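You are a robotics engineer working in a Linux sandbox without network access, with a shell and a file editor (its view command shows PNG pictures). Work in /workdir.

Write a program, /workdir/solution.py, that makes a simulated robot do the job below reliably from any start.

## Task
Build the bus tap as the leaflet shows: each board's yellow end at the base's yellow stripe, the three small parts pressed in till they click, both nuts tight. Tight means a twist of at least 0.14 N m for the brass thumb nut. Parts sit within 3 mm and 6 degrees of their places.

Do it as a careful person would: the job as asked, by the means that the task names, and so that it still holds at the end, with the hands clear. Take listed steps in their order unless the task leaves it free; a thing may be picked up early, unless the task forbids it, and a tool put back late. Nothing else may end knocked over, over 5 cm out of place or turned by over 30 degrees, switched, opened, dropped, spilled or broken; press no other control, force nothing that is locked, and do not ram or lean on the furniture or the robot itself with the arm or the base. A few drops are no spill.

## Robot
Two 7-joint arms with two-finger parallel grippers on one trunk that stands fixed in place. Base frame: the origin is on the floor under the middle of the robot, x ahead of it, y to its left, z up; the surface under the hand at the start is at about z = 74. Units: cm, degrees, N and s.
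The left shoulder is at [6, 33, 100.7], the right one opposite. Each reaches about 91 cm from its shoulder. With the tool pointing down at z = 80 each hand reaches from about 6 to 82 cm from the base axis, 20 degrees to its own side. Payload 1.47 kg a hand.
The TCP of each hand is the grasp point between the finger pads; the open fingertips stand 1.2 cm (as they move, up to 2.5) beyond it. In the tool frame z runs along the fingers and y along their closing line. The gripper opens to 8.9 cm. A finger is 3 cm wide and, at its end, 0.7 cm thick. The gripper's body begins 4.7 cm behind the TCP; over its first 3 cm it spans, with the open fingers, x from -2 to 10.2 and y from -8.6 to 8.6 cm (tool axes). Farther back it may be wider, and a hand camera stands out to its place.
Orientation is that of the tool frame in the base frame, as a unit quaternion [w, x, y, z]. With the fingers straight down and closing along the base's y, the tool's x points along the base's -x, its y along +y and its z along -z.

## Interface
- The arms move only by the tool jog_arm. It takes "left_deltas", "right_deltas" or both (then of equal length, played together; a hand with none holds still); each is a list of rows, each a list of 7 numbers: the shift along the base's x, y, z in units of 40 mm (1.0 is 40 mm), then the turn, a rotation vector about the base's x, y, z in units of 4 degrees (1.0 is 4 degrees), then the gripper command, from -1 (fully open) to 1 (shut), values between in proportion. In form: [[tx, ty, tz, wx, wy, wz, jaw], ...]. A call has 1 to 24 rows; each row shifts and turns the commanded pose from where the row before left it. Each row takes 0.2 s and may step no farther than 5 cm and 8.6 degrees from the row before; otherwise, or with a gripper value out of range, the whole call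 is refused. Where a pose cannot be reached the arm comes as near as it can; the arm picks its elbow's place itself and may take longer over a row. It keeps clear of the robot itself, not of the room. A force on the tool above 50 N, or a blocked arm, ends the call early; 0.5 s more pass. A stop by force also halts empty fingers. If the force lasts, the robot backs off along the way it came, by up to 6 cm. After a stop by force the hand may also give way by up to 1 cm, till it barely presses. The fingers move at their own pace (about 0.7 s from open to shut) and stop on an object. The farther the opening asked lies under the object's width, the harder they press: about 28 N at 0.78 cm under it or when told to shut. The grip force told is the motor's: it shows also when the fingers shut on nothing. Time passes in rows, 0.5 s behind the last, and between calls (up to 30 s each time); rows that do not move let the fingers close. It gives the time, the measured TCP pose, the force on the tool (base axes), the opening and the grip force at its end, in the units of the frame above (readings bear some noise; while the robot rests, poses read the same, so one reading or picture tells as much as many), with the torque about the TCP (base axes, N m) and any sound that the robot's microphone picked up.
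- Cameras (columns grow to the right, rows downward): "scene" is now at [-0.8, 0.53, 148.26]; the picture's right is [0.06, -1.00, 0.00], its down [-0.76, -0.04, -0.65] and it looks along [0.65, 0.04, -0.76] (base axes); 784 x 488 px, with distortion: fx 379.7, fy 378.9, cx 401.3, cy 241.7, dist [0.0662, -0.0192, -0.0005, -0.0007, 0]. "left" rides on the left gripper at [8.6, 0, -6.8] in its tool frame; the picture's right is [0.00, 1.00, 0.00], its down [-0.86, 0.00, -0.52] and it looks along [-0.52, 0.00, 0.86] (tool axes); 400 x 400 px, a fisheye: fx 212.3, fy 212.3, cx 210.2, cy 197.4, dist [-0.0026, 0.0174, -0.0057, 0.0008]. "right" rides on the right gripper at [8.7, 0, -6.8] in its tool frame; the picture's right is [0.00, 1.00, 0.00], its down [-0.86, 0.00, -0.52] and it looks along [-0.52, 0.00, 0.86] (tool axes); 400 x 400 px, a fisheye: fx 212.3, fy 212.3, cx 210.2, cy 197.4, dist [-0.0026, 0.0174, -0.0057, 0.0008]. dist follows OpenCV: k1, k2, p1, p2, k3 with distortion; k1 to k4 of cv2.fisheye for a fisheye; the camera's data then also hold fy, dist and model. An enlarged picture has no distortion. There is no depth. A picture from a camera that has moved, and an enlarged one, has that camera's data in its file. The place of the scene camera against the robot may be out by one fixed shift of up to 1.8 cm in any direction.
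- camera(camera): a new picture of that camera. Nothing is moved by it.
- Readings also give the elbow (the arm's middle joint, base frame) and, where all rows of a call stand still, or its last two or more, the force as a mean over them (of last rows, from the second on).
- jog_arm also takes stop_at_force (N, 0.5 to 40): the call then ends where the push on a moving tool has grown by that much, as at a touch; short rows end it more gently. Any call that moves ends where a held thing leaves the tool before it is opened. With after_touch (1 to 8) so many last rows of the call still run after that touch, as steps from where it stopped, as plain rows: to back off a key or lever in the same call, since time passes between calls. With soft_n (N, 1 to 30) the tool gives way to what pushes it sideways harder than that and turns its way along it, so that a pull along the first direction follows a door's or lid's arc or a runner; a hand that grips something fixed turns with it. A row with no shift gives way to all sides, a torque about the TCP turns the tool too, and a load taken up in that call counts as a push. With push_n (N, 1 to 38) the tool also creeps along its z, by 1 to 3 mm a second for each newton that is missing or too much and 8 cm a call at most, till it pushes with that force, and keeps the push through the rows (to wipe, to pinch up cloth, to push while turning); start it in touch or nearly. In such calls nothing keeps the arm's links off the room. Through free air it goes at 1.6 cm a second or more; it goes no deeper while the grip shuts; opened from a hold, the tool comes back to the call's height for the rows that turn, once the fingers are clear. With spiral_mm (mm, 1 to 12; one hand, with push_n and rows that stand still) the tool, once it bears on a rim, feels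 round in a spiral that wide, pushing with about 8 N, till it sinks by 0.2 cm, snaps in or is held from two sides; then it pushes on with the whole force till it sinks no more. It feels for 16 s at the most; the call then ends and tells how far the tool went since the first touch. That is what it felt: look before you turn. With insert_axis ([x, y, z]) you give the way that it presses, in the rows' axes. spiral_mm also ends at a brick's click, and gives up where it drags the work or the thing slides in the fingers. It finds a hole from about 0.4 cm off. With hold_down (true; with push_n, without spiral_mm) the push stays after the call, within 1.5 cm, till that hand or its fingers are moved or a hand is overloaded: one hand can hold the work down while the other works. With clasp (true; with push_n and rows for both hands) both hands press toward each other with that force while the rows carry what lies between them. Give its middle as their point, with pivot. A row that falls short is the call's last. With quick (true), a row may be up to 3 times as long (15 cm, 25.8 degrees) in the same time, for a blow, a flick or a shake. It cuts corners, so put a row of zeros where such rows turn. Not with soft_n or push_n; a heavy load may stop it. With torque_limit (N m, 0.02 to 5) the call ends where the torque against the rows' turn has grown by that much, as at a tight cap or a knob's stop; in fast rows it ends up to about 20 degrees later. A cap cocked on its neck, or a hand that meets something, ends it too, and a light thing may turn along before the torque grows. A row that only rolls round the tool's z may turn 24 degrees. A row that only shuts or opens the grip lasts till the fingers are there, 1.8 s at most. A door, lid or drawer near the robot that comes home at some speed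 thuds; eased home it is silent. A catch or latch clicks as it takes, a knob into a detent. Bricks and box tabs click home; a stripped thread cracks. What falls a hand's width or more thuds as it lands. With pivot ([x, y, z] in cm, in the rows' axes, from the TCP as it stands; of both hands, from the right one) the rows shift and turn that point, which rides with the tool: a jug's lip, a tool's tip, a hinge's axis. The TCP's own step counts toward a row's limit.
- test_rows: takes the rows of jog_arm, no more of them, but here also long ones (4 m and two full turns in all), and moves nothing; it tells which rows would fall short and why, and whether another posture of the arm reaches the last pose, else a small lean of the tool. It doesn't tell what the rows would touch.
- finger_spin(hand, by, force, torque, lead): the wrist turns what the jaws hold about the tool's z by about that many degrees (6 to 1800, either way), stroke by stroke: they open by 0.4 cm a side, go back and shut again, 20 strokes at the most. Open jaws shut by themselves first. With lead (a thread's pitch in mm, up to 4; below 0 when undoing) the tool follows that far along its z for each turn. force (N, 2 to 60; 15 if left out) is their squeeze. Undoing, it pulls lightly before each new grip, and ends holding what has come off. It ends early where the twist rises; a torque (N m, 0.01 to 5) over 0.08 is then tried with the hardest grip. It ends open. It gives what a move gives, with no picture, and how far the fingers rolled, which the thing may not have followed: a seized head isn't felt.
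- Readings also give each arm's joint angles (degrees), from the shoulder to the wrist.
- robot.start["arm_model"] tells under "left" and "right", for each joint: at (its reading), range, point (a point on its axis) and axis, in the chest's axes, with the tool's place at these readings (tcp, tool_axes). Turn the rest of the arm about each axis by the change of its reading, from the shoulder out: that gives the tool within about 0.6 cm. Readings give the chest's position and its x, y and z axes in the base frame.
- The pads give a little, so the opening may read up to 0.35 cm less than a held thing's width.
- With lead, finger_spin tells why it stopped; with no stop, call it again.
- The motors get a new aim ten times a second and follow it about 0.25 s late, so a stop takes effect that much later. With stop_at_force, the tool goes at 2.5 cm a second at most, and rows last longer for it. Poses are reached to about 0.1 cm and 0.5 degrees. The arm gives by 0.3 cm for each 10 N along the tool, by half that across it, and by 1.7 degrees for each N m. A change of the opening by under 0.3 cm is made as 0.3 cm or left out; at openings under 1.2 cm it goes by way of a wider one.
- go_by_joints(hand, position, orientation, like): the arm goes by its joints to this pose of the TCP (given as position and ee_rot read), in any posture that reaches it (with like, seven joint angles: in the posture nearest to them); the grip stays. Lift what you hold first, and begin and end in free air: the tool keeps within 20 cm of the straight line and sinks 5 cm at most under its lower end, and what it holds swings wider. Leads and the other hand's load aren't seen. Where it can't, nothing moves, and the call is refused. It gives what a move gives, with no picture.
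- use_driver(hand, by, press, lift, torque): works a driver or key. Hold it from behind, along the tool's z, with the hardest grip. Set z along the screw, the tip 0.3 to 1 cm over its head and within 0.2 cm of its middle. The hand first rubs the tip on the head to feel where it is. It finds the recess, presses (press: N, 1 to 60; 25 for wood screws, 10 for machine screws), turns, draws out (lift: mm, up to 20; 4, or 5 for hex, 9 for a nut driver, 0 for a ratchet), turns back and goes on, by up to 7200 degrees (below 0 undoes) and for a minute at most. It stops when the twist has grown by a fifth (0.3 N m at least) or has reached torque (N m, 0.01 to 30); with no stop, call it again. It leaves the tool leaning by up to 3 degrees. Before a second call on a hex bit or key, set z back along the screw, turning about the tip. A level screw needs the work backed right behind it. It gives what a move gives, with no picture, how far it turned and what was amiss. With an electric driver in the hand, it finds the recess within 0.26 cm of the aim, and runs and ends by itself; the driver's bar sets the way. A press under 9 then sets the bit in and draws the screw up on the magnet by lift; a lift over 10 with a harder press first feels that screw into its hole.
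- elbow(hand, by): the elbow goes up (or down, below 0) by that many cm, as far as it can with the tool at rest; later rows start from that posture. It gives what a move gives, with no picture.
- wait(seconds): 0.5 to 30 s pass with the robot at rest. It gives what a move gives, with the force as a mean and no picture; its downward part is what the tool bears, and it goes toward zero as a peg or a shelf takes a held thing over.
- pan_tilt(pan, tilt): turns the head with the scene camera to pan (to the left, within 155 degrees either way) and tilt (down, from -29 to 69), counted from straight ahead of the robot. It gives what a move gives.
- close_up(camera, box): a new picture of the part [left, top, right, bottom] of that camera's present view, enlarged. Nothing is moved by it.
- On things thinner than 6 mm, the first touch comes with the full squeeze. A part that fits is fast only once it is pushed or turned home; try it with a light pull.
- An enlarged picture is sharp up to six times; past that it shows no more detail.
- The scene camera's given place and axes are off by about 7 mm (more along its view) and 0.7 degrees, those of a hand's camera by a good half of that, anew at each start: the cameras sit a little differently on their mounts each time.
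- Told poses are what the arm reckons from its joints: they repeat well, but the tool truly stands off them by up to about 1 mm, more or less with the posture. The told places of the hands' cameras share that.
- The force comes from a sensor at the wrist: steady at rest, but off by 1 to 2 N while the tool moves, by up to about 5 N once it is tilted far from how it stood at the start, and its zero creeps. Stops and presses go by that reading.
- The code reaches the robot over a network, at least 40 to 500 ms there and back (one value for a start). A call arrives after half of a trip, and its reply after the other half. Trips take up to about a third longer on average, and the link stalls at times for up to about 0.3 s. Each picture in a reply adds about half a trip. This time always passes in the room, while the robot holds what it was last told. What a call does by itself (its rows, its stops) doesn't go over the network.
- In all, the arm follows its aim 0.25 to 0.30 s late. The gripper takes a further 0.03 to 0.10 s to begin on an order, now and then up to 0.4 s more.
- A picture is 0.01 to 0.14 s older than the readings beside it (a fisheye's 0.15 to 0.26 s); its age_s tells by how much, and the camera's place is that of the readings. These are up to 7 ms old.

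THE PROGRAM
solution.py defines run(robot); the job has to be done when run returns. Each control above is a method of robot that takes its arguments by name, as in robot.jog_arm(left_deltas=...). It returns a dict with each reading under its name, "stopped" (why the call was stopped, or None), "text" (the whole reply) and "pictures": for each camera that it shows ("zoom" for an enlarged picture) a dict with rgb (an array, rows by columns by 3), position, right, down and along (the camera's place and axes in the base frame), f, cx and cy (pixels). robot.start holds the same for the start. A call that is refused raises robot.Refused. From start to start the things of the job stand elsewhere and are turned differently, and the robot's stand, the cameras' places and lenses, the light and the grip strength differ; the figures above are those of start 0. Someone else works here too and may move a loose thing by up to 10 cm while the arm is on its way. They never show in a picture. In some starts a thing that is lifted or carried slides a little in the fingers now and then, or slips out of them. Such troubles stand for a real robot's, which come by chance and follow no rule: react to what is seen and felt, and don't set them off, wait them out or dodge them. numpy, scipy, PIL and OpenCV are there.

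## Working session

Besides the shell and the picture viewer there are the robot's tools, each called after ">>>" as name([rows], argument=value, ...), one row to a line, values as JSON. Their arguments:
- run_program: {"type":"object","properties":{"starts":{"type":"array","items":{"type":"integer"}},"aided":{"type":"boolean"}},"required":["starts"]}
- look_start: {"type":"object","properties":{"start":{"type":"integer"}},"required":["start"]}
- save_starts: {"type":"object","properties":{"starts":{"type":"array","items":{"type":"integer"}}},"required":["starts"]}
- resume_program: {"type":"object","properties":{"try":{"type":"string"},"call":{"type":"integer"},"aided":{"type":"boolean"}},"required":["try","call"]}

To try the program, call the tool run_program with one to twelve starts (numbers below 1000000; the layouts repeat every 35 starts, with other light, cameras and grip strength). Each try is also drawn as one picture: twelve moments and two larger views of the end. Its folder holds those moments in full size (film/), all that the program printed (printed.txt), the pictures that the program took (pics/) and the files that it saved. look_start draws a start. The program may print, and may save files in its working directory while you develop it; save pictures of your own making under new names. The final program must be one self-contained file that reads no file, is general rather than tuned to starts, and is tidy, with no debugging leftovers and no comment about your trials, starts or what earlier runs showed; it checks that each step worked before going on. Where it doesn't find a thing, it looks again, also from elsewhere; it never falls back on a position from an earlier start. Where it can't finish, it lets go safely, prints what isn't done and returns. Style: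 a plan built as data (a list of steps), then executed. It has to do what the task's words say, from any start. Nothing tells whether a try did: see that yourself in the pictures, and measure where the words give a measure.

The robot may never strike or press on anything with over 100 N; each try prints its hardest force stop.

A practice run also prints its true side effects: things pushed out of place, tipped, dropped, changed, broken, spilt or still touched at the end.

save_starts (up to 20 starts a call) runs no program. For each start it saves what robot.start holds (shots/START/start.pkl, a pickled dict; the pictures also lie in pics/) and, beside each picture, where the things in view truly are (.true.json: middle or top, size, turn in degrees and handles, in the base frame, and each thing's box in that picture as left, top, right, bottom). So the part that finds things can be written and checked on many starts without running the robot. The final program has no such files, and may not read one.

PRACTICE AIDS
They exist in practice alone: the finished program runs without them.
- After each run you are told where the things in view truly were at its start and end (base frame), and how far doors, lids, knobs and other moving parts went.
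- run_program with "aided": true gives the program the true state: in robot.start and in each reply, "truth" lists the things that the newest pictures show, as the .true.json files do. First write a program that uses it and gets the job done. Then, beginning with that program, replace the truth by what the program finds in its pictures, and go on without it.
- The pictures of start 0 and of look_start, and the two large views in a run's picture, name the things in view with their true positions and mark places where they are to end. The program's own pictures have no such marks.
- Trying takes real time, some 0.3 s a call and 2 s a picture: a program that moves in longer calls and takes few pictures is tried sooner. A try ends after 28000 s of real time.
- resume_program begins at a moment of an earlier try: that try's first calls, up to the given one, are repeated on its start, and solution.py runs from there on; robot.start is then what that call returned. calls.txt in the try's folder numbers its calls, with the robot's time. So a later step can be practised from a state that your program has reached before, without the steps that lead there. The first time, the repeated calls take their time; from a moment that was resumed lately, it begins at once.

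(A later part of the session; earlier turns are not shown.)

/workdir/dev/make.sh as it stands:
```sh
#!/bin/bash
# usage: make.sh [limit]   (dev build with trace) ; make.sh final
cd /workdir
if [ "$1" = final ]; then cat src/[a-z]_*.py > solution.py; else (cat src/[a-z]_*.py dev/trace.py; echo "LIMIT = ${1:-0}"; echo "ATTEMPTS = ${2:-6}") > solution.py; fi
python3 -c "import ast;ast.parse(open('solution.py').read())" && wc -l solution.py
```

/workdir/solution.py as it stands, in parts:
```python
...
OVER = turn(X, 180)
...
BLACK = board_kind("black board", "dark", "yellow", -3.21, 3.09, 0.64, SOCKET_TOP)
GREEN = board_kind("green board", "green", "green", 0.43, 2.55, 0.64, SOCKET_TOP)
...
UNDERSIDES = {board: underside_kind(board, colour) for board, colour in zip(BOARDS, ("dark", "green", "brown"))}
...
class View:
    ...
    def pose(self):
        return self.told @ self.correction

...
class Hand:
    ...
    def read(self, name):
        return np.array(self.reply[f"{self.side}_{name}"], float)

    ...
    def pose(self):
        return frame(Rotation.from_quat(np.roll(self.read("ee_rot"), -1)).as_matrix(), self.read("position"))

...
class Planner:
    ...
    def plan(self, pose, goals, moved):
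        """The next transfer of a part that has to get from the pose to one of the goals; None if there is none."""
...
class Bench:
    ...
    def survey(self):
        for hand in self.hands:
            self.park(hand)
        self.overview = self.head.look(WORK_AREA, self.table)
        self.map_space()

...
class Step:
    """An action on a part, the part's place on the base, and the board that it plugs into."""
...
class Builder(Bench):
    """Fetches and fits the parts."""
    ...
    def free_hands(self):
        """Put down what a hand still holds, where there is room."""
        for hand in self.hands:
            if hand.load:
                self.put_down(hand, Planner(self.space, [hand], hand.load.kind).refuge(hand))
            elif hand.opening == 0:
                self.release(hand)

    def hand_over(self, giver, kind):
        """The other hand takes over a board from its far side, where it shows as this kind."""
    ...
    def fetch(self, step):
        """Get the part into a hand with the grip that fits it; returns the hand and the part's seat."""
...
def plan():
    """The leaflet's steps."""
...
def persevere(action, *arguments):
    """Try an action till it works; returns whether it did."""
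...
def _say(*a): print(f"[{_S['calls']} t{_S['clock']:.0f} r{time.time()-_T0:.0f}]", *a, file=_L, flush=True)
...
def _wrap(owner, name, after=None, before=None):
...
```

```bash
cd /workdir; cat > dev/over2.py <<'EOF'

def _run(robot):
    b = Builder(robot); persevere(b.find_base)
    for board in (BLACK, GREEN):
        def flip():
            b.free_hands(); b.survey(); _say('===== flip', board.name)
            hand, _ = b.fetch(Step(Builder.stack, board, (0, 0, 4.5)))
            _say('handing'); b.hand_over(hand, UNDERSIDES[board])
            for h in b.hands: _say(h.side, h.pose[:3,3], h.width, h.read('contact_force'))
            b.free_hands()
        print('flipped', board.name, persevere(flip))
    steps = plan()
    while steps and persevere(b.carry_out, steps[0]):
        steps.pop(0)
    persevere(b.finish)
    print('left', len(steps))
_wrap(Builder, 'turn_over', lambda r, m, b, board: _say('  TURN OVER', board.name, r), lambda b, board: _say('  TURN OVER begins', board.name))
EOF
dev/make.sh 6 5 && cat dev/over2.py >> solution.py
```

```text
2164 solution.py
```

>>> run_program(starts=[1,4,9,17,23,30], aided=true)

```text
start 1: the program ran to its end; ended at 1186 s after 636 calls; force stops 0; side effects: none; picture: runs/042_start1/film.png
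truly, at the start (base frame, cm): bus tap base middle [54.0, -1.0, 78.2], turned -90.0 degrees; black interface board middle [56.9, 24.6, 76.1], turned -1.0 degrees; green driver board middle [57.1, 33.4, 76.1], turned -1.0 degrees; brown perfboard middle [47.0, 14.7, 74.9], turned -172.0 degrees; white spacer bar middle [70.9, -26.9, 75.4], turned -30.0 degrees; white spacer bar middle [51.1, -20.9, 75.4], turned -44.0 degrees; white spacer bar middle [51.7, -13.6, 75.4], turned 43.0 degrees; white spacer bar middle [35.5, -24.3, 75.2], turned 36.0 degrees; blue transceiver module middle [57.3, -13.6, 75.2], turned 178.0 degrees; red isolator module middle [42.1, -2.8, 75.0], turned -79.0 degrees; purple resistor plug middle [57.7, -21.0, 74.8], turned 154.0 degrees; brass thumb nut middle [62.9, 2.7, 74.9], turned -33.0 degrees; brass thumb nut middle [61.9, -4.9, 74.9], turned -8.0 degrees; teal battery cell middle [53.3, -38.5, 78.1], turned -90.0 degrees; teal battery cell middle [57.3, -38.5, 78.1], turned -90.0 degrees; teal battery cell middle [51.3, -43.3, 78.1], turned -90.0 degrees
truly, at the end (base frame, cm): bus tap base middle [53.8, -1.1, 78.2], turned -90.0 degrees; black interface board middle [53.8, -0.9, 76.3], turned -90.0 degrees; green driver board middle [53.8, -0.9, 78.8], turned -91.0 degrees; brown perfboard middle [47.0, 14.7, 74.9], turned -172.0 degrees; white spacer bar middle [70.9, -26.9, 75.4], turned -30.0 degrees; white spacer bar middle [51.1, -20.9, 75.4], turned -44.0 degrees; white spacer bar middle [53.8, -5.5, 77.2], turned 90.0 degrees; white spacer bar middle [53.8, 3.2, 77.2], turned -90.0 degrees; blue transceiver module middle [53.8, 0.5, 77.1], turned -90.0 degrees; red isolator module middle [53.7, -2.9, 77.1], turned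 -90.0 degrees; purple resistor plug middle [57.7, -21.0, 74.8], turned 154.0 degrees; brass thumb nut middle [62.9, 2.7, 74.9], turned -33.0 degrees; brass thumb nut middle [61.9, -4.9, 74.9], turned -8.0 degrees; teal battery cell middle [51.3, -43.3, 78.1], turned -90.0 degrees; red knurled nut middle [58.2, 62.1, 85.9], turned -90.0 degrees; teal battery cell middle [53.3, -38.5, 78.1], turned -90.0 degrees
flipped black board True
flipped green board True
Trouble: the black board had to be turned over first.
Trouble: the green board had to be turned over first.
left 0
calls 636 clock 1185.6 real 1772

start 4: the program ran to its end; ended at 1325 s after 665 calls; force stops 0; side effects: none; picture: runs/042_start4/film.png
truly, at the start (base frame, cm): bus tap base middle [59.3, 10.8, 78.2], turned -94.0 degrees; black interface board middle [59.1, 33.2, 76.1], turned 11.0 degrees; green driver board middle [57.5, 41.9, 76.1], turned 11.0 degrees; brown perfboard middle [68.9, 19.7, 75.8], turned -89.0 degrees; white spacer bar middle [47.1, 5.5, 75.2], turned -102.0 degrees; white spacer bar middle [47.2, 10.9, 75.2], turned 163.0 degrees; white spacer bar middle [55.5, -2.7, 75.4], turned 70.0 degrees; white spacer bar middle [46.3, -2.8, 75.2], turned -23.0 degrees; blue transceiver module middle [63.0, -5.5, 75.2], turned -121.0 degrees; red isolator module middle [72.5, -15.2, 75.4], turned -175.0 degrees; purple resistor plug middle [62.5, -22.9, 74.8], turned -84.0 degrees; brass thumb nut middle [70.8, 10.4, 74.9], turned -119.0 degrees; board rest middle [59.4, 33.3, 74.9], turned -79.0 degrees; teal battery cell middle [58.3, -28.5, 78.1], turned -90.0 degrees; teal battery cell middle [56.3, -33.3, 78.1], turned -90.0 degrees; new gear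 middle [57.2, 57.1, 74.8], turned -90.0 degrees
truly, at the end (base frame, cm): bus tap base middle [59.2, 10.7, 78.2], turned -94.0 degrees; black interface board middle [59.2, 11.0, 76.3], turned -94.0 degrees; green driver board middle [59.2, 11.1, 78.8], turned -94.0 degrees; brown perfboard middle [68.9, 19.7, 75.8], turned -89.0 degrees; white spacer bar middle [58.9, 6.5, 77.2], turned 87.0 degrees; white spacer bar middle [47.2, 10.9, 75.2], turned 163.0 degrees; white spacer bar middle [59.5, 15.0, 77.2], turned 86.0 degrees; white spacer bar middle [46.3, -2.8, 75.2], turned -23.0 degrees; blue transceiver module middle [59.3, 12.3, 77.1], turned -94.0 degrees; red isolator module middle [59.1, 9.0, 77.1], turned -94.0 degrees; purple resistor plug middle [62.5, -22.9, 74.8], turned -84.0 degrees; brass thumb nut middle [71.5, 15.5, 74.9], turned 91.0 degrees; brass thumb nut middle [70.8, 10.4, 74.9], turned -119.0 degrees; teal battery cell middle [56.3, -33.3, 78.1], turned -90.0 degrees; new gear middle [57.2, 57.1, 74.8], turned -90.0 degrees; teal battery cell middle [60.3, -33.3, 78.1], turned -90.0 degrees
Trouble: the black board slipped out of the fingers.
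flipped black board True
flipped green board True
Trouble: the black board had to be turned over first.
Trouble: the green board had to be turned over first.
left 0
calls 665 clock 1324.8 real 2055

start 9: the program ran to its end; ended at 1315 s after 792 calls; force stops 0; side effects: none; picture: runs/042_start9/film.png
truly, at the start (base frame, cm): bus tap base middle [55.7, 11.0, 78.2], turned -92.0 degrees; black interface board middle [58.9, 33.6, 76.1], turned 12.0 degrees; green driver board middle [57.1, 42.2, 76.1], turned 12.0 degrees; brown perfboard middle [60.8, 25.0, 76.3], turned 12.0 degrees; white spacer bar middle [44.9, 10.9, 75.3], turned 79.0 degrees; white spacer bar middle [56.2, -7.7, 75.4], turned -160.0 degrees; white spacer bar middle [49.5, -4.7, 75.4], turned -81.0 degrees; white spacer bar middle [65.5, -22.9, 75.4], turned 91.0 degrees; blue transceiver module middle [48.7, -23.6, 75.2], turned -69.0 degrees; red isolator module middle [70.3, -18.1, 75.2], turned -157.0 degrees; purple resistor plug middle [37.7, 12.1, 74.6], turned -161.0 degrees; brass thumb nut middle [67.8, 17.6, 74.9], turned 21.0 degrees; brass thumb nut middle [50.6, 0.0, 74.9], turned 172.0 degrees; teal battery cell middle [53.3, -28.5, 78.1], turned -90.0 degrees; teal battery cell middle [57.3, -28.5, 78.1], turned -90.0 degrees; teal battery cell middle [51.3, -33.3, 78.1], turned -90.0 degrees
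truly, at the end (base frame, cm): bus tap base middle [55.6, 11.0, 78.2], turned -92.0 degrees; black interface board middle [55.6, 11.2, 76.3], turned -92.0 degrees; green driver board middle [55.6, 11.3, 78.8], turned -92.0 degrees; brown perfboard middle [60.8, 25.0, 76.3], turned 12.0 degrees; white spacer bar middle [55.5, 6.7, 77.2], turned 88.0 degrees; white spacer bar middle [56.2, -7.7, 75.4], turned -160.0 degrees; white spacer bar middle [55.7, 15.3, 77.2], turned -92.0 degrees; white spacer bar middle [65.5, -22.9, 75.4], turned 91.0 degrees; blue transceiver module middle [55.6, 12.6, 77.1], turned -92.0 degrees; red isolator module middle [55.5, 9.2, 77.1], turned -92.0 degrees; purple resistor plug middle [37.7, 12.1, 74.6], turned -161.0 degrees; brass thumb nut middle [67.8, 17.6, 74.9], turned 21.0 degrees; brass thumb nut middle [50.6, 0.0, 74.9], turned 172.0 degrees; teal battery cell middle [51.3, -33.3, 78.1], turned -90.0 degrees; new gear middle [52.2, 57.1, 74.8], turned -90.0 degrees; teal battery cell middle [55.3, -33.3, 78.1], turned -90.0 degrees
flipped black board True
flipped green board True
Trouble: the fingers did not get hold of the black board.
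Trouble: the black board had to be turned over first.
Trouble: the green board had to be turned over first.
left 0
calls 792 clock 1315.2 real 2125

start 17: the program ran to its end; ended at 1178 s after 694 calls; force stops 0; side effects: none; picture: runs/042_start17/film.png
truly, at the start (base frame, cm): bus tap base middle [53.6, -7.9, 78.1], turned 170.0 degrees; black interface board middle [59.8, 23.9, 76.1], turned -3.0 degrees; green driver board middle [60.3, 32.7, 76.1], turned -3.0 degrees; brown perfboard middle [70.9, 10.1, 74.9], turned -91.0 degrees; white spacer bar middle [56.6, -33.8, 75.4], turned 88.0 degrees; white spacer bar middle [64.2, -23.6, 75.4], turned -166.0 degrees; white spacer bar middle [72.4, -32.5, 74.8], turned -89.0 degrees; white spacer bar middle [79.0, -27.1, 75.4], turned 174.0 degrees; blue transceiver module middle [64.8, -29.6, 75.2], turned -153.0 degrees; red isolator module middle [57.5, -27.5, 75.2], turned -72.0 degrees; purple resistor plug middle [57.3, -20.1, 74.8], turned -62.0 degrees; brass thumb nut middle [74.0, -2.4, 74.9], turned -85.0 degrees; brass thumb nut middle [55.6, 3.9, 74.9], turned 151.0 degrees; teal battery cell middle [58.3, -38.5, 78.1], turned -90.0 degrees; teal battery cell middle [56.3, -43.3, 78.1], turned -90.0 degrees; teal battery cell middle [62.3, -38.5, 78.1], turned -90.0 degrees
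truly, at the end (base frame, cm): bus tap base middle [53.4, -7.9, 78.1], turned 170.0 degrees; black interface board middle [53.7, -8.0, 76.2], turned 170.0 degrees; green driver board middle [53.7, -8.0, 78.8], turned 170.0 degrees; brown perfboard middle [70.9, 10.1, 74.9], turned -91.0 degrees; white spacer bar middle [49.1, -7.1, 77.0], turned 170.0 degrees; white spacer bar middle [64.2, -23.6, 75.4], turned -166.0 degrees; white spacer bar middle [57.6, -8.7, 77.1], turned 170.0 degrees; white spacer bar middle [79.0, -27.1, 75.4], turned 174.0 degrees; blue transceiver module middle [55.0, -8.3, 77.0], turned 170.0 degrees; red isolator module middle [51.7, -7.7, 76.9], turned 170.0 degrees; purple resistor plug middle [57.3, -20.1, 74.8], turned -62.0 degrees; brass thumb nut middle [74.0, -2.4, 74.9], turned -85.0 degrees; brass thumb nut middle [55.6, 3.9, 74.9], turned 151.0 degrees; teal battery cell middle [56.3, -43.3, 78.1], turned -90.0 degrees; teal battery cell middle [58.3, -38.5, 78.1], turned -90.0 degrees; red knurled nut middle [63.2, 62.1, 85.9], turned -90.0 degrees
flipped black board True
flipped green board True
Trouble: the black board had to be turned over first.
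Trouble: the green board had to be turned over first.
left 0
calls 694 clock 1177.7 real 1828

start 23: the program ran to its end; ended at 1209 s after 600 calls; force stops 0; side effects: none; picture: runs/042_start23/film.png
truly, at the start (base frame, cm): bus tap base middle [59.8, 9.9, 78.2], turned -90.0 degrees; black interface board middle [64.6, 32.4, 76.1], turned 9.0 degrees; green driver board middle [63.2, 41.1, 76.1], turned 9.0 degrees; brown perfboard middle [51.1, 22.1, 74.9], turned -173.0 degrees; white spacer bar middle [48.0, -6.4, 75.2], turned -4.0 degrees; white spacer bar middle [59.5, -3.5, 75.4], turned -65.0 degrees; white spacer bar middle [45.0, 14.0, 75.2], turned 42.0 degrees; white spacer bar middle [51.7, 10.1, 75.4], turned -10.0 degrees; blue transceiver module middle [64.1, -14.1, 75.2], turned 84.0 degrees; red isolator module middle [45.6, -0.6, 75.0], turned 87.0 degrees; purple resistor plug middle [57.4, -13.9, 74.8], turned -81.0 degrees; brass thumb nut middle [71.6, 16.1, 74.9], turned -12.0 degrees; brass thumb nut middle [74.3, 11.0, 74.9], turned 123.0 degrees; teal battery cell middle [58.3, -28.5, 78.1], turned -90.0 degrees; teal battery cell middle [56.3, -33.3, 78.1], turned -90.0 degrees; board rest middle [64.9, 32.4, 74.9], turned -81.0 degrees
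truly, at the end (base frame, cm): bus tap base middle [59.7, 9.9, 78.2], turned -90.0 degrees; black interface board middle [59.7, 10.2, 76.3], turned -90.0 degrees; green driver board middle [59.8, 10.2, 78.8], turned -90.0 degrees; brown perfboard middle [51.1, 22.1, 74.9], turned -173.0 degrees; white spacer bar middle [48.0, -6.4, 75.2], turned -4.0 degrees; white spacer bar middle [59.7, 5.6, 77.2], turned 90.0 degrees; white spacer bar middle [45.0, 14.0, 75.2], turned 42.0 degrees; white spacer bar middle [59.7, 14.2, 77.2], turned -90.0 degrees; blue transceiver module middle [59.7, 11.7, 77.1], turned -90.0 degrees; red isolator module middle [59.7, 8.2, 77.1], turned -90.0 degrees; purple resistor plug middle [57.4, -13.9, 74.8], turned -81.0 degrees; brass thumb nut middle [71.6, 16.1, 74.9], turned -12.0 degrees; brass thumb nut middle [74.3, 11.0, 74.9], turned 123.0 degrees; teal battery cell middle [56.3, -33.3, 78.1], turned -90.0 degrees; new gear middle [57.2, 57.1, 74.8], turned -90.0 degrees; teal battery cell middle [60.3, -33.3, 78.1], turned -90.0 degrees
flipped black board True
flipped green board True
Trouble: the black board had to be turned over first.
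Trouble: the green board had to be turned over first.
left 0
calls 600 clock 1209.3 real 1852

start 30: the program ran to its end; ended at 1031 s after 616 calls; force stops 0; side effects: none; picture: runs/042_start30/film.png
truly, at the start (base frame, cm): bus tap base middle [54.0, 15.5, 78.2], turned 50.0 degrees; black interface board middle [60.7, 39.0, 76.1], turned 3.0 degrees; green driver board middle [60.2, 47.8, 76.1], turned 3.0 degrees; brown perfboard middle [68.5, 25.1, 75.7], turned -105.0 degrees; white spacer bar middle [69.9, 11.6, 75.4], turned 97.0 degrees; white spacer bar middle [58.3, -8.6, 75.4], turned -20.0 degrees; white spacer bar middle [58.5, 1.4, 75.4], turned -128.0 degrees; white spacer bar middle [52.5, -0.9, 75.4], turned -15.0 degrees; blue transceiver module middle [69.8, -8.6, 75.6], turned -120.0 degrees; red isolator module middle [78.9, -10.5, 75.2], turned -120.0 degrees; purple resistor plug middle [65.4, -18.3, 74.8], turned -61.0 degrees; brass thumb nut middle [70.4, 15.5, 74.9], turned 160.0 degrees; board rest middle [61.0, 39.0, 74.9], turned -87.0 degrees; teal battery cell middle [58.3, -23.5, 78.1], turned -90.0 degrees; teal battery cell middle [56.3, -28.3, 78.1], turned -90.0 degrees; teal battery cell middle [62.3, -23.5, 78.1], turned -90.0 degrees
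truly, at the end (base frame, cm): bus tap base middle [54.0, 15.5, 78.2], turned 50.0 degrees; black interface board middle [53.7, 15.2, 76.3], turned 51.0 degrees; green driver board middle [53.7, 15.2, 78.8], turned 50.0 degrees; brown perfboard middle [68.5, 25.1, 75.7], turned -105.0 degrees; white spacer bar middle [69.9, 11.6, 75.4], turned 97.0 degrees; white spacer bar middle [56.7, 18.8, 77.2], turned 50.0 degrees; white spacer bar middle [58.5, 1.4, 75.4], turned -128.0 degrees; white spacer bar middle [51.2, 12.2, 77.2], turned -130.0 degrees; blue transceiver module middle [52.9, 14.2, 77.1], turned 51.0 degrees; red isolator module middle [55.0, 16.8, 77.1], turned 51.0 degrees; purple resistor plug middle [65.4, -18.3, 74.8], turned -61.0 degrees; brass thumb nut middle [70.4, 15.5, 74.9], turned 160.0 degrees; teal battery cell middle [56.3, -28.3, 78.1], turned -90.0 degrees; new gear middle [57.2, 62.1, 74.8], turned -90.0 degrees; battery pack base middle [61.8, -52.2, 78.3], turned -90.0 degrees; board rest middle [61.0, 39.0, 74.9], turned -87.0 degrees
flipped black board True
flipped green board True
Trouble: the black board had to be turned over first.
Trouble: the green board had to be turned over first.
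left 0
calls 616 clock 1031.1 real 1568
```

```bash
cd /workdir; for d in runs/042_*; do echo == $d; grep -E '!!|TURN OVER|=====|BASE ANEW' $d/log.txt | cut -c1-130; done | head -130
```

```text
== runs/042_start1
[40 t80 r88] ===== flip black board
[84 t181 r220] ===== flip green board
[126 t273 r345] ===== stack black board [0.  0.  0.6] False
[186 t374 r499]   TURN OVER begins black board
[280 t545 r755]   TURN OVER black board True
[280 t545 r755] !! carry_out the black board had to be turned over first
[280 t545 r755] ===== stack black board [0.  0.  0.6] False
[329 t639 r911] ===== plug_in blue module [-1.7   0.    1.88] False
[366 t699 r989] ===== plug_in red module [1.7  0.   1.88] False
[403 t759 r1063] ===== stack spacer [-4.3   0.    1.96] False
[446 t841 r1197] ===== stack spacer [4.3  0.   1.96] False
[489 t913 r1336] ===== stack green board [0.   0.   3.16] False
[547 t1020 r1490]   TURN OVER begins green board
[582 t1085 r1597]   TURN OVER green board True
[582 t1085 r1597] !! carry_out the green board had to be turned over first
[582 t1085 r1597] ===== stack green board [0.   0.   3.16] False
== runs/042_start17
[40 t73 r83] ===== flip black board
[105 t200 r267] ===== flip green board
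[167 t321 r457] ===== stack black board [0.  0.  0.6] False
[238 t428 r631]   TURN OVER begins black board
[273 t490 r726]   TURN OVER black board True
[273 t490 r726] !! carry_out the black board had to be turned over first
[273 t490 r726] ===== stack black board [0.  0.  0.6] False
[331 t575 r877] ===== plug_in blue module [-1.7   0.    1.88] False
[369 t632 r955] ===== plug_in red module [1.7  0.   1.88] False
[410 t696 r1037] ===== stack spacer [-4.3   0.    1.96] False
[500 t849 r1270] ===== stack spacer [4.3  0.   1.96] False
[540 t914 r1407] ===== stack green board [0.   0.   3.16] False
[603 t1030 r1578]   TURN OVER begins green board
[641 t1090 r1674]   TURN OVER green board True
[641 t1090 r1674] !! carry_out the green board had to be turned over first
[641 t1090 r1674] ===== stack green board [0.   0.   3.16] False
== runs/042_start23
[45 t91 r104] ===== flip black board
[91 t199 r245] ===== flip green board
[133 t297 r392] ===== stack black board [0.  0.  0.6] False
[207 t429 r599]   TURN OVER begins black board
[243 t505 r721]   TURN OVER black board True
[243 t505 r721] !! carry_out the black board had to be turned over first
[243 t505 r721] ===== stack black board [0.  0.  0.6] False
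[292 t602 r890] ===== plug_in blue module [-1.7   0.    1.88] False
[331 t677 r991] ===== plug_in red module [1.7  0.   1.88] False
[375 t762 r1090] ===== stack spacer [-4.3   0.    1.96] False
[417 t838 r1204] ===== stack spacer [4.3  0.   1.96] False
[460 t920 r1374] ===== stack green board [0.   0.   3.16] False
[513 t1036 r1548]   TURN OVER begins green board
[546 t1102 r1666]   TURN OVER green board True
[546 t1102 r1666] !! carry_out the green board had to be turned over first
[546 t1102 r1666] ===== stack green board [0.   0.   3.16] False
== runs/042_start30
[46 t81 r99] ===== flip black board
[93 t174 r215] ===== flip green board
[132 t254 r332] ===== stack black board [0.  0.  0.6] False
[190 t335 r450]   TURN OVER begins black board
[226 t396 r546]   TURN OVER black board True
[226 t396 r546] !! carry_out the black board had to be turned over first
[226 t396 r546] ===== stack black board [0.  0.  0.6] False
[275 t476 r716] ===== plug_in blue module [-1.7   0.    1.88] False
[314 t538 r813] ===== plug_in red module [1.7  0.   1.88] False
[377 t651 r965] ===== stack spacer [-4.3   0.    1.96] False
[417 t715 r1057] ===== stack spacer [4.3  0.   1.96] False
[461 t781 r1152] ===== stack green board [0.   0.   3.16] False
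[516 t864 r1276]   TURN OVER begins green board
[562 t944 r1406]   TURN OVER green board True
[562 t944 r1406] !! carry_out the green board had to be turned over first
[562 t944 r1406] ===== stack green board [0.   0.   3.16] False
== runs/042_start4
[45 t88 r106] ===== flip black board
[65 t120 r141] !! follow the black board slipped out of the fingers clock: 120.1; left_position: [57.54, 31.37, 88.01]; left_ee_ro
[72 t139 r156] ===== flip black board
[117 t240 r306] ===== flip green board
[159 t337 r458] ===== stack black board [0.  0.  0.6] False
[222 t454 r648]   TURN OVER begins black board
[256 t525 r759]   TURN OVER black board True
[256 t525 r759] !! carry_out the black board had to be turned over first
[256 t525 r759] ===== stack black board [0.  0.  0.6] False
[308 t624 r924] ===== plug_in blue module [-1.7   0.    1.88] False
[351 t707 r1026] ===== plug_in red module [1.7  0.   1.88] False
[419 t848 r1236] ===== stack spacer [-4.3   0.    1.96] False
[463 t932 r1390] ===== stack spacer [4.3  0.   1.96] False
[505 t1008 r1544] ===== stack green board [0.   0.   3.16] False
[580 t1154 r1761]   TURN OVER begins green board
[617 t1230 r1875]   TURN OVER green board True
[617 t1230 r1875] !! carry_out the green board had to be turned over first
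[617 t1230 r1875] ===== stack green board [0.   0.   3.16] False
== runs/042_start9
[46 t77 r96] ===== flip black board
[93 t171 r225] ===== flip green board
[132 t256 r353] ===== stack black board [0.  0.  0.6] False
[200 t363 r528]   TURN OVER begins black board
[299 t526 r778] !! pick the fingers did not get hold of the black board
[299 t526 r778] !! turn_over the fingers did not get hold of the black board
[299 t526 r778] !! carry_out the fingers did not get hold of the black board
[299 t526 r778] ===== stack black board [0.  0.  0.6] False
[367 t629 r930]   TURN OVER begins black board
[420 t704 r1045]   TURN OVER black board True
[420 t704 r1045] !! carry_out the black board had to be turned over first
[420 t704 r1045] ===== stack black board [0.  0.  0.6] False
[473 t792 r1186] ===== plug_in blue module [-1.7   0.    1.88] False
[512 t851 r1292] ===== plug_in red module [1.7  0.   1.88] False
[553 t914 r1417] ===== stack spacer [-4.3   0.    1.96] False
[594 t978 r1539] ===== stack spacer [4.3  0.   1.96] False
[632 t1032 r1661] ===== stack green board [0.   0.   3.16] False
[702 t1158 r1846]   TURN OVER begins green board
[738 t1223 r1952]   TURN OVER green board True
[738 t1223 r1952] !! carry_out the green board had to be turned over first
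[738 t1223 r1952] ===== stack green board [0.   0.   3.16] False
```

```bash
cd /workdir; cat src/a_geometry.py src/b_shape.py
```

```text
"""Builds the bus tap: three boards, three plugs, four spacers and two nuts on a base.

Things are found by colour in the head camera and then measured by fitting their
edges in enlarged hand-camera pictures.  Lengths are in cm and angles in degrees;
a pose is a 4 x 4 matrix in the robot's base frame.
"""
import contextlib
import copy
import functools
import itertools
from dataclasses import dataclass

import cv2
import numpy as np
from scipy import ndimage, optimize
from scipy.spatial.transform import Rotation

X, Y, Z = np.eye(3)


class Trouble(Exception):
    """A step did not work out."""


class Refusal(Trouble):
    """The robot refused a call, and nothing has moved."""


# ---------------------------------------------------------------- poses

def frame(rotation=None, place=(0, 0, 0)):
    pose = np.eye(4)
    if rotation is not None:
        pose[:3, :3] = rotation
    pose[:3, 3] = place
    return pose


def shift(x=0.0, y=0.0, z=0.0):
    return frame(place=(x, y, z))


def turn(axis, degrees):
    return frame(cv2.Rodrigues(np.asarray(axis, float) * np.radians(degrees))[0])


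def inverse(pose):
    return frame(pose[:3, :3].T, -pose[:3, :3].T @ pose[:3, 3])


def apply(pose, points):
    return np.asarray(points, float) @ pose[:3, :3].T + pose[:3, 3]


def nudge(step):
    """The pose of a small rotation vector (radians) and a shift."""
    return frame(cv2.Rodrigues(np.array(step[:3], float))[0], step[3:])


def as_step(pose):
    return np.r_[Rotation.from_matrix(pose[:3, :3]).as_rotvec(), pose[:3, 3]]


def gap(a, b):
    """The distance and the angle between two poses."""
    step = as_step(inverse(a) @ b)
    return np.linalg.norm(step[3:]), np.degrees(np.linalg.norm(step[:3]))


def unit(vectors):
    vectors = np.asarray(vectors, float)
    return vectors / (np.linalg.norm(vectors, axis=-1, keepdims=True) + 1e-12)


def swing(a, b):
    """The smallest turn that takes direction a to direction b."""
    a, b = unit(a), unit(b)
    axis = np.cross(a, b)
    if np.linalg.norm(axis) < 1e-6:
        axis = np.cross(a, Y if abs(a[0]) > 0.9 else X)
    return turn(unit(axis), angle_between(a, b))


def angle_between(a, b):
    return np.degrees(np.arccos(np.clip(unit(a) @ unit(b), -1, 1)))


def turned_in_place(rotation, pose, centre=None):
    """The pose turned about a point (its own origin by default), in base axes."""
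    centre = pose[:3, 3] if centre is None else centre
    return shift(*centre) @ rotation @ shift(*-centre) @ pose


# ---------------------------------------------------------------- shapes

def oblong(x0, x1, y0, y1):
    return np.array([[x0, y0], [x1, y0], [x1, y1], [x0, y1]], float)


def ring(x, y, radius, sides=24, start=0.0):
    angles = np.radians(start) + np.arange(sides) * 2 * np.pi / sides
    return np.column_stack([x + radius * np.cos(angles), y + radius * np.sin(angles)])


class Shape:
    """A rigid thing: convex solids, sample points on its edges, and coloured spots."""

    PLANES = 10

    def __init__(self, step=0.2, rough=0.0):
        self.step, self.rough = step, rough        # how far apart its edge points are, and how ragged its edges
        self.edges = np.zeros((0, 14))     # point, tangent, two face normals, rounding, smooth
        self.planes = np.zeros((0, self.PLANES, 4))
        self.corners = np.zeros((0, 3))
        self.spots = np.zeros((0, 6))      # point, normal
        self.colours = np.zeros(0, "U8")

    def edge(self, a, b, one, two, rounding=0.0, smooth=False):
        a, b = np.asarray(a, float), np.asarray(b, float)
        count = max(1, int(np.linalg.norm(b - a) / self.step + 0.37))
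        points = a + (np.arange(count)[:, None] + 0.5) / count * (b - a)
        rest = np.tile(np.r_[unit(b - a), one, two, rounding, smooth], (count, 1))
        self.edges = np.vstack([self.edges, np.hstack([points, rest])])

    def mark(self, outline, z, side=1):
        """An outline drawn on a face that looks up (or down, with side -1)."""
        for a, b in zip(outline, np.roll(outline, -1, 0)):
            self.edge([*a, z], [*b, z], side * Z, side * Z)

    def solid(self, outline, z0, z1):
        """A prism that hides what lies behind it."""
        outline = outline[::-(-len(outline) // (self.PLANES - 2))]
        sides = np.roll(outline, -1, 0) - outline
        normals = unit(sides[:, ::-1] * [1, -1])
        planes = np.tile([0, 0, 1, z1], (self.PLANES, 1)).astype(float)
        planes[1] = [0, 0, -1, -z0]
        planes[2:2 + len(outline), :2] = normals
        planes[2:2 + len(outline), 2] = 0
        planes[2:2 + len(outline), 3] = (normals * outline).sum(1)
        self.planes = np.concatenate([self.planes, planes[None]])
        self.corners = np.vstack([self.corners, [[*p, z] for p in outline for z in (z0, z1)]])

    def prism(self, outline, z0, z1, rounding=0.0, top=True, foot=True):
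        """A solid prism with its edges; one of many sides counts as a cylinder."""
        sides = np.roll(outline, -1, 0) - outline
        normals = np.column_stack([unit(sides[:, ::-1] * [1, -1]), np.zeros(len(outline))])
        before = np.roll(normals, 1, 0)
        inward = (normals + before) / (1 + (normals * before).sum(1, keepdims=True))
        core = outline - rounding * inward[:, :2]
        low, high = z0 + rounding, z1 - rounding
        self.solid(outline - 0.4 * rounding * inward[:, :2], z0 + 0.4 * rounding, z1 - 0.4 * rounding)
        for a, b, normal, other in zip(core, np.roll(core, -1, 0), normals, before):
            self.edge([*a, low], [*a, high], normal, other, rounding, len(outline) > 8)
            if top:
                self.edge([*a, high], [*b, high], normal, Z, rounding)
            if foot:
                self.edge([*a, low], [*b, low], normal, -Z, rounding)

    def paint(self, colour, xs, ys, zs, normal):
        """Spots of a colour on a grid, on a face with that normal."""
        spots = [[*p, *normal] for p in itertools.product(xs, ys, zs)]
        self.spots = np.vstack([self.spots, spots])
        self.colours = np.r_[self.colours, [colour] * len(spots)]

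    def paint_box(self, colour, low, high, count=3):
        spans = [np.linspace(a + 0.15, b - 0.15, count) for a, b in zip(low, high)]
        for axis, (side, level) in itertools.product(range(3), ((-1, low), (1, high))):
            grid = [[level[axis]] if k == axis else spans[k] for k in range(3)]
            self.paint(colour, *grid, side * np.eye(3)[axis])

    def moved(self, pose):
        other, rotation = Shape(self.step), frame(pose[:3, :3])
        other.edges = np.hstack([apply(pose, self.edges[:, :3]),
                                 *(apply(rotation, self.edges[:, k:k + 3]) for k in (3, 6, 9)),
                                 self.edges[:, 12:]])
        normals = apply(rotation, self.planes[..., :3])
        other.planes = np.dstack([normals, self.planes[..., 3] + normals @ pose[:3, 3]])
        other.corners = apply(pose, self.corners)
        other.spots = np.hstack([apply(pose, self.spots[:, :3]), apply(rotation, self.spots[:, 3:])])
        other.colours = self.colours
        return other

    def __add__(self, other):
        both = Shape(self.step)
        for name in ("edges", "planes", "corners", "spots", "colours"):
            setattr(both, name, np.concatenate([getattr(self, name), getattr(other, name)]))
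        return both

    def hides(self, points, eye, margin=-0.015):
        """Which points lie behind a solid (grown by the margin), seen from the eye."""
        normals = self.planes[..., :3].reshape(-1, 3).T
        size = (len(points), *self.planes.shape[:2])
        room = self.planes[..., 3] + margin - (points @ normals).reshape(size)
        rate = ((eye - points) @ normals).reshape(size) + 1e-9
        enter = np.where(rate < 0, room / rate, 0).max(2, initial=0)
        leave = np.where(rate > 0, room / rate, 1).min(2, initial=1)
        return (enter < leave).any(1)

    def tops(self, places):
        """How high the solids reach over these (x, y) places."""
        room = self.planes[..., 3] - np.einsum("nk,spk->nsp", places, self.planes[..., :2])
        slope = self.planes[..., 2] + 1e-9
        high = np.where(slope > 0, room / slope, np.inf).min(2)
        low = np.where(slope < 0, room / slope, -np.inf).max(2)
        return np.where(low < high, high, 0).max(1)

    def outline(self, eye):
        """The edge points that the eye sees, and their tangents."""
        edges = self.edges
        sight = unit(eye - edges[:, :3])
        one, two = (sight * edges[:, 6:9]).sum(1), (sight * edges[:, 9:12]).sum(1)
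        rim = (one > 0) != (two > 0)
        shown = rim | ((np.minimum(one, two) > 0.15) & (edges[:, 13] == 0))
        edges, rim, one, two = edges[shown], rim[shown], one[shown], two[shown]
        outward = unit(np.where(rim, abs(two), 1)[:, None] * edges[:, 6:9]
                       + np.where(rim, abs(one), 1)[:, None] * edges[:, 9:12])
        points = edges[:, :3] + edges[:, 12:13] * outward
        seen = ~self.hides(points, eye)
        return points[seen], edges[seen, 3:6]
```

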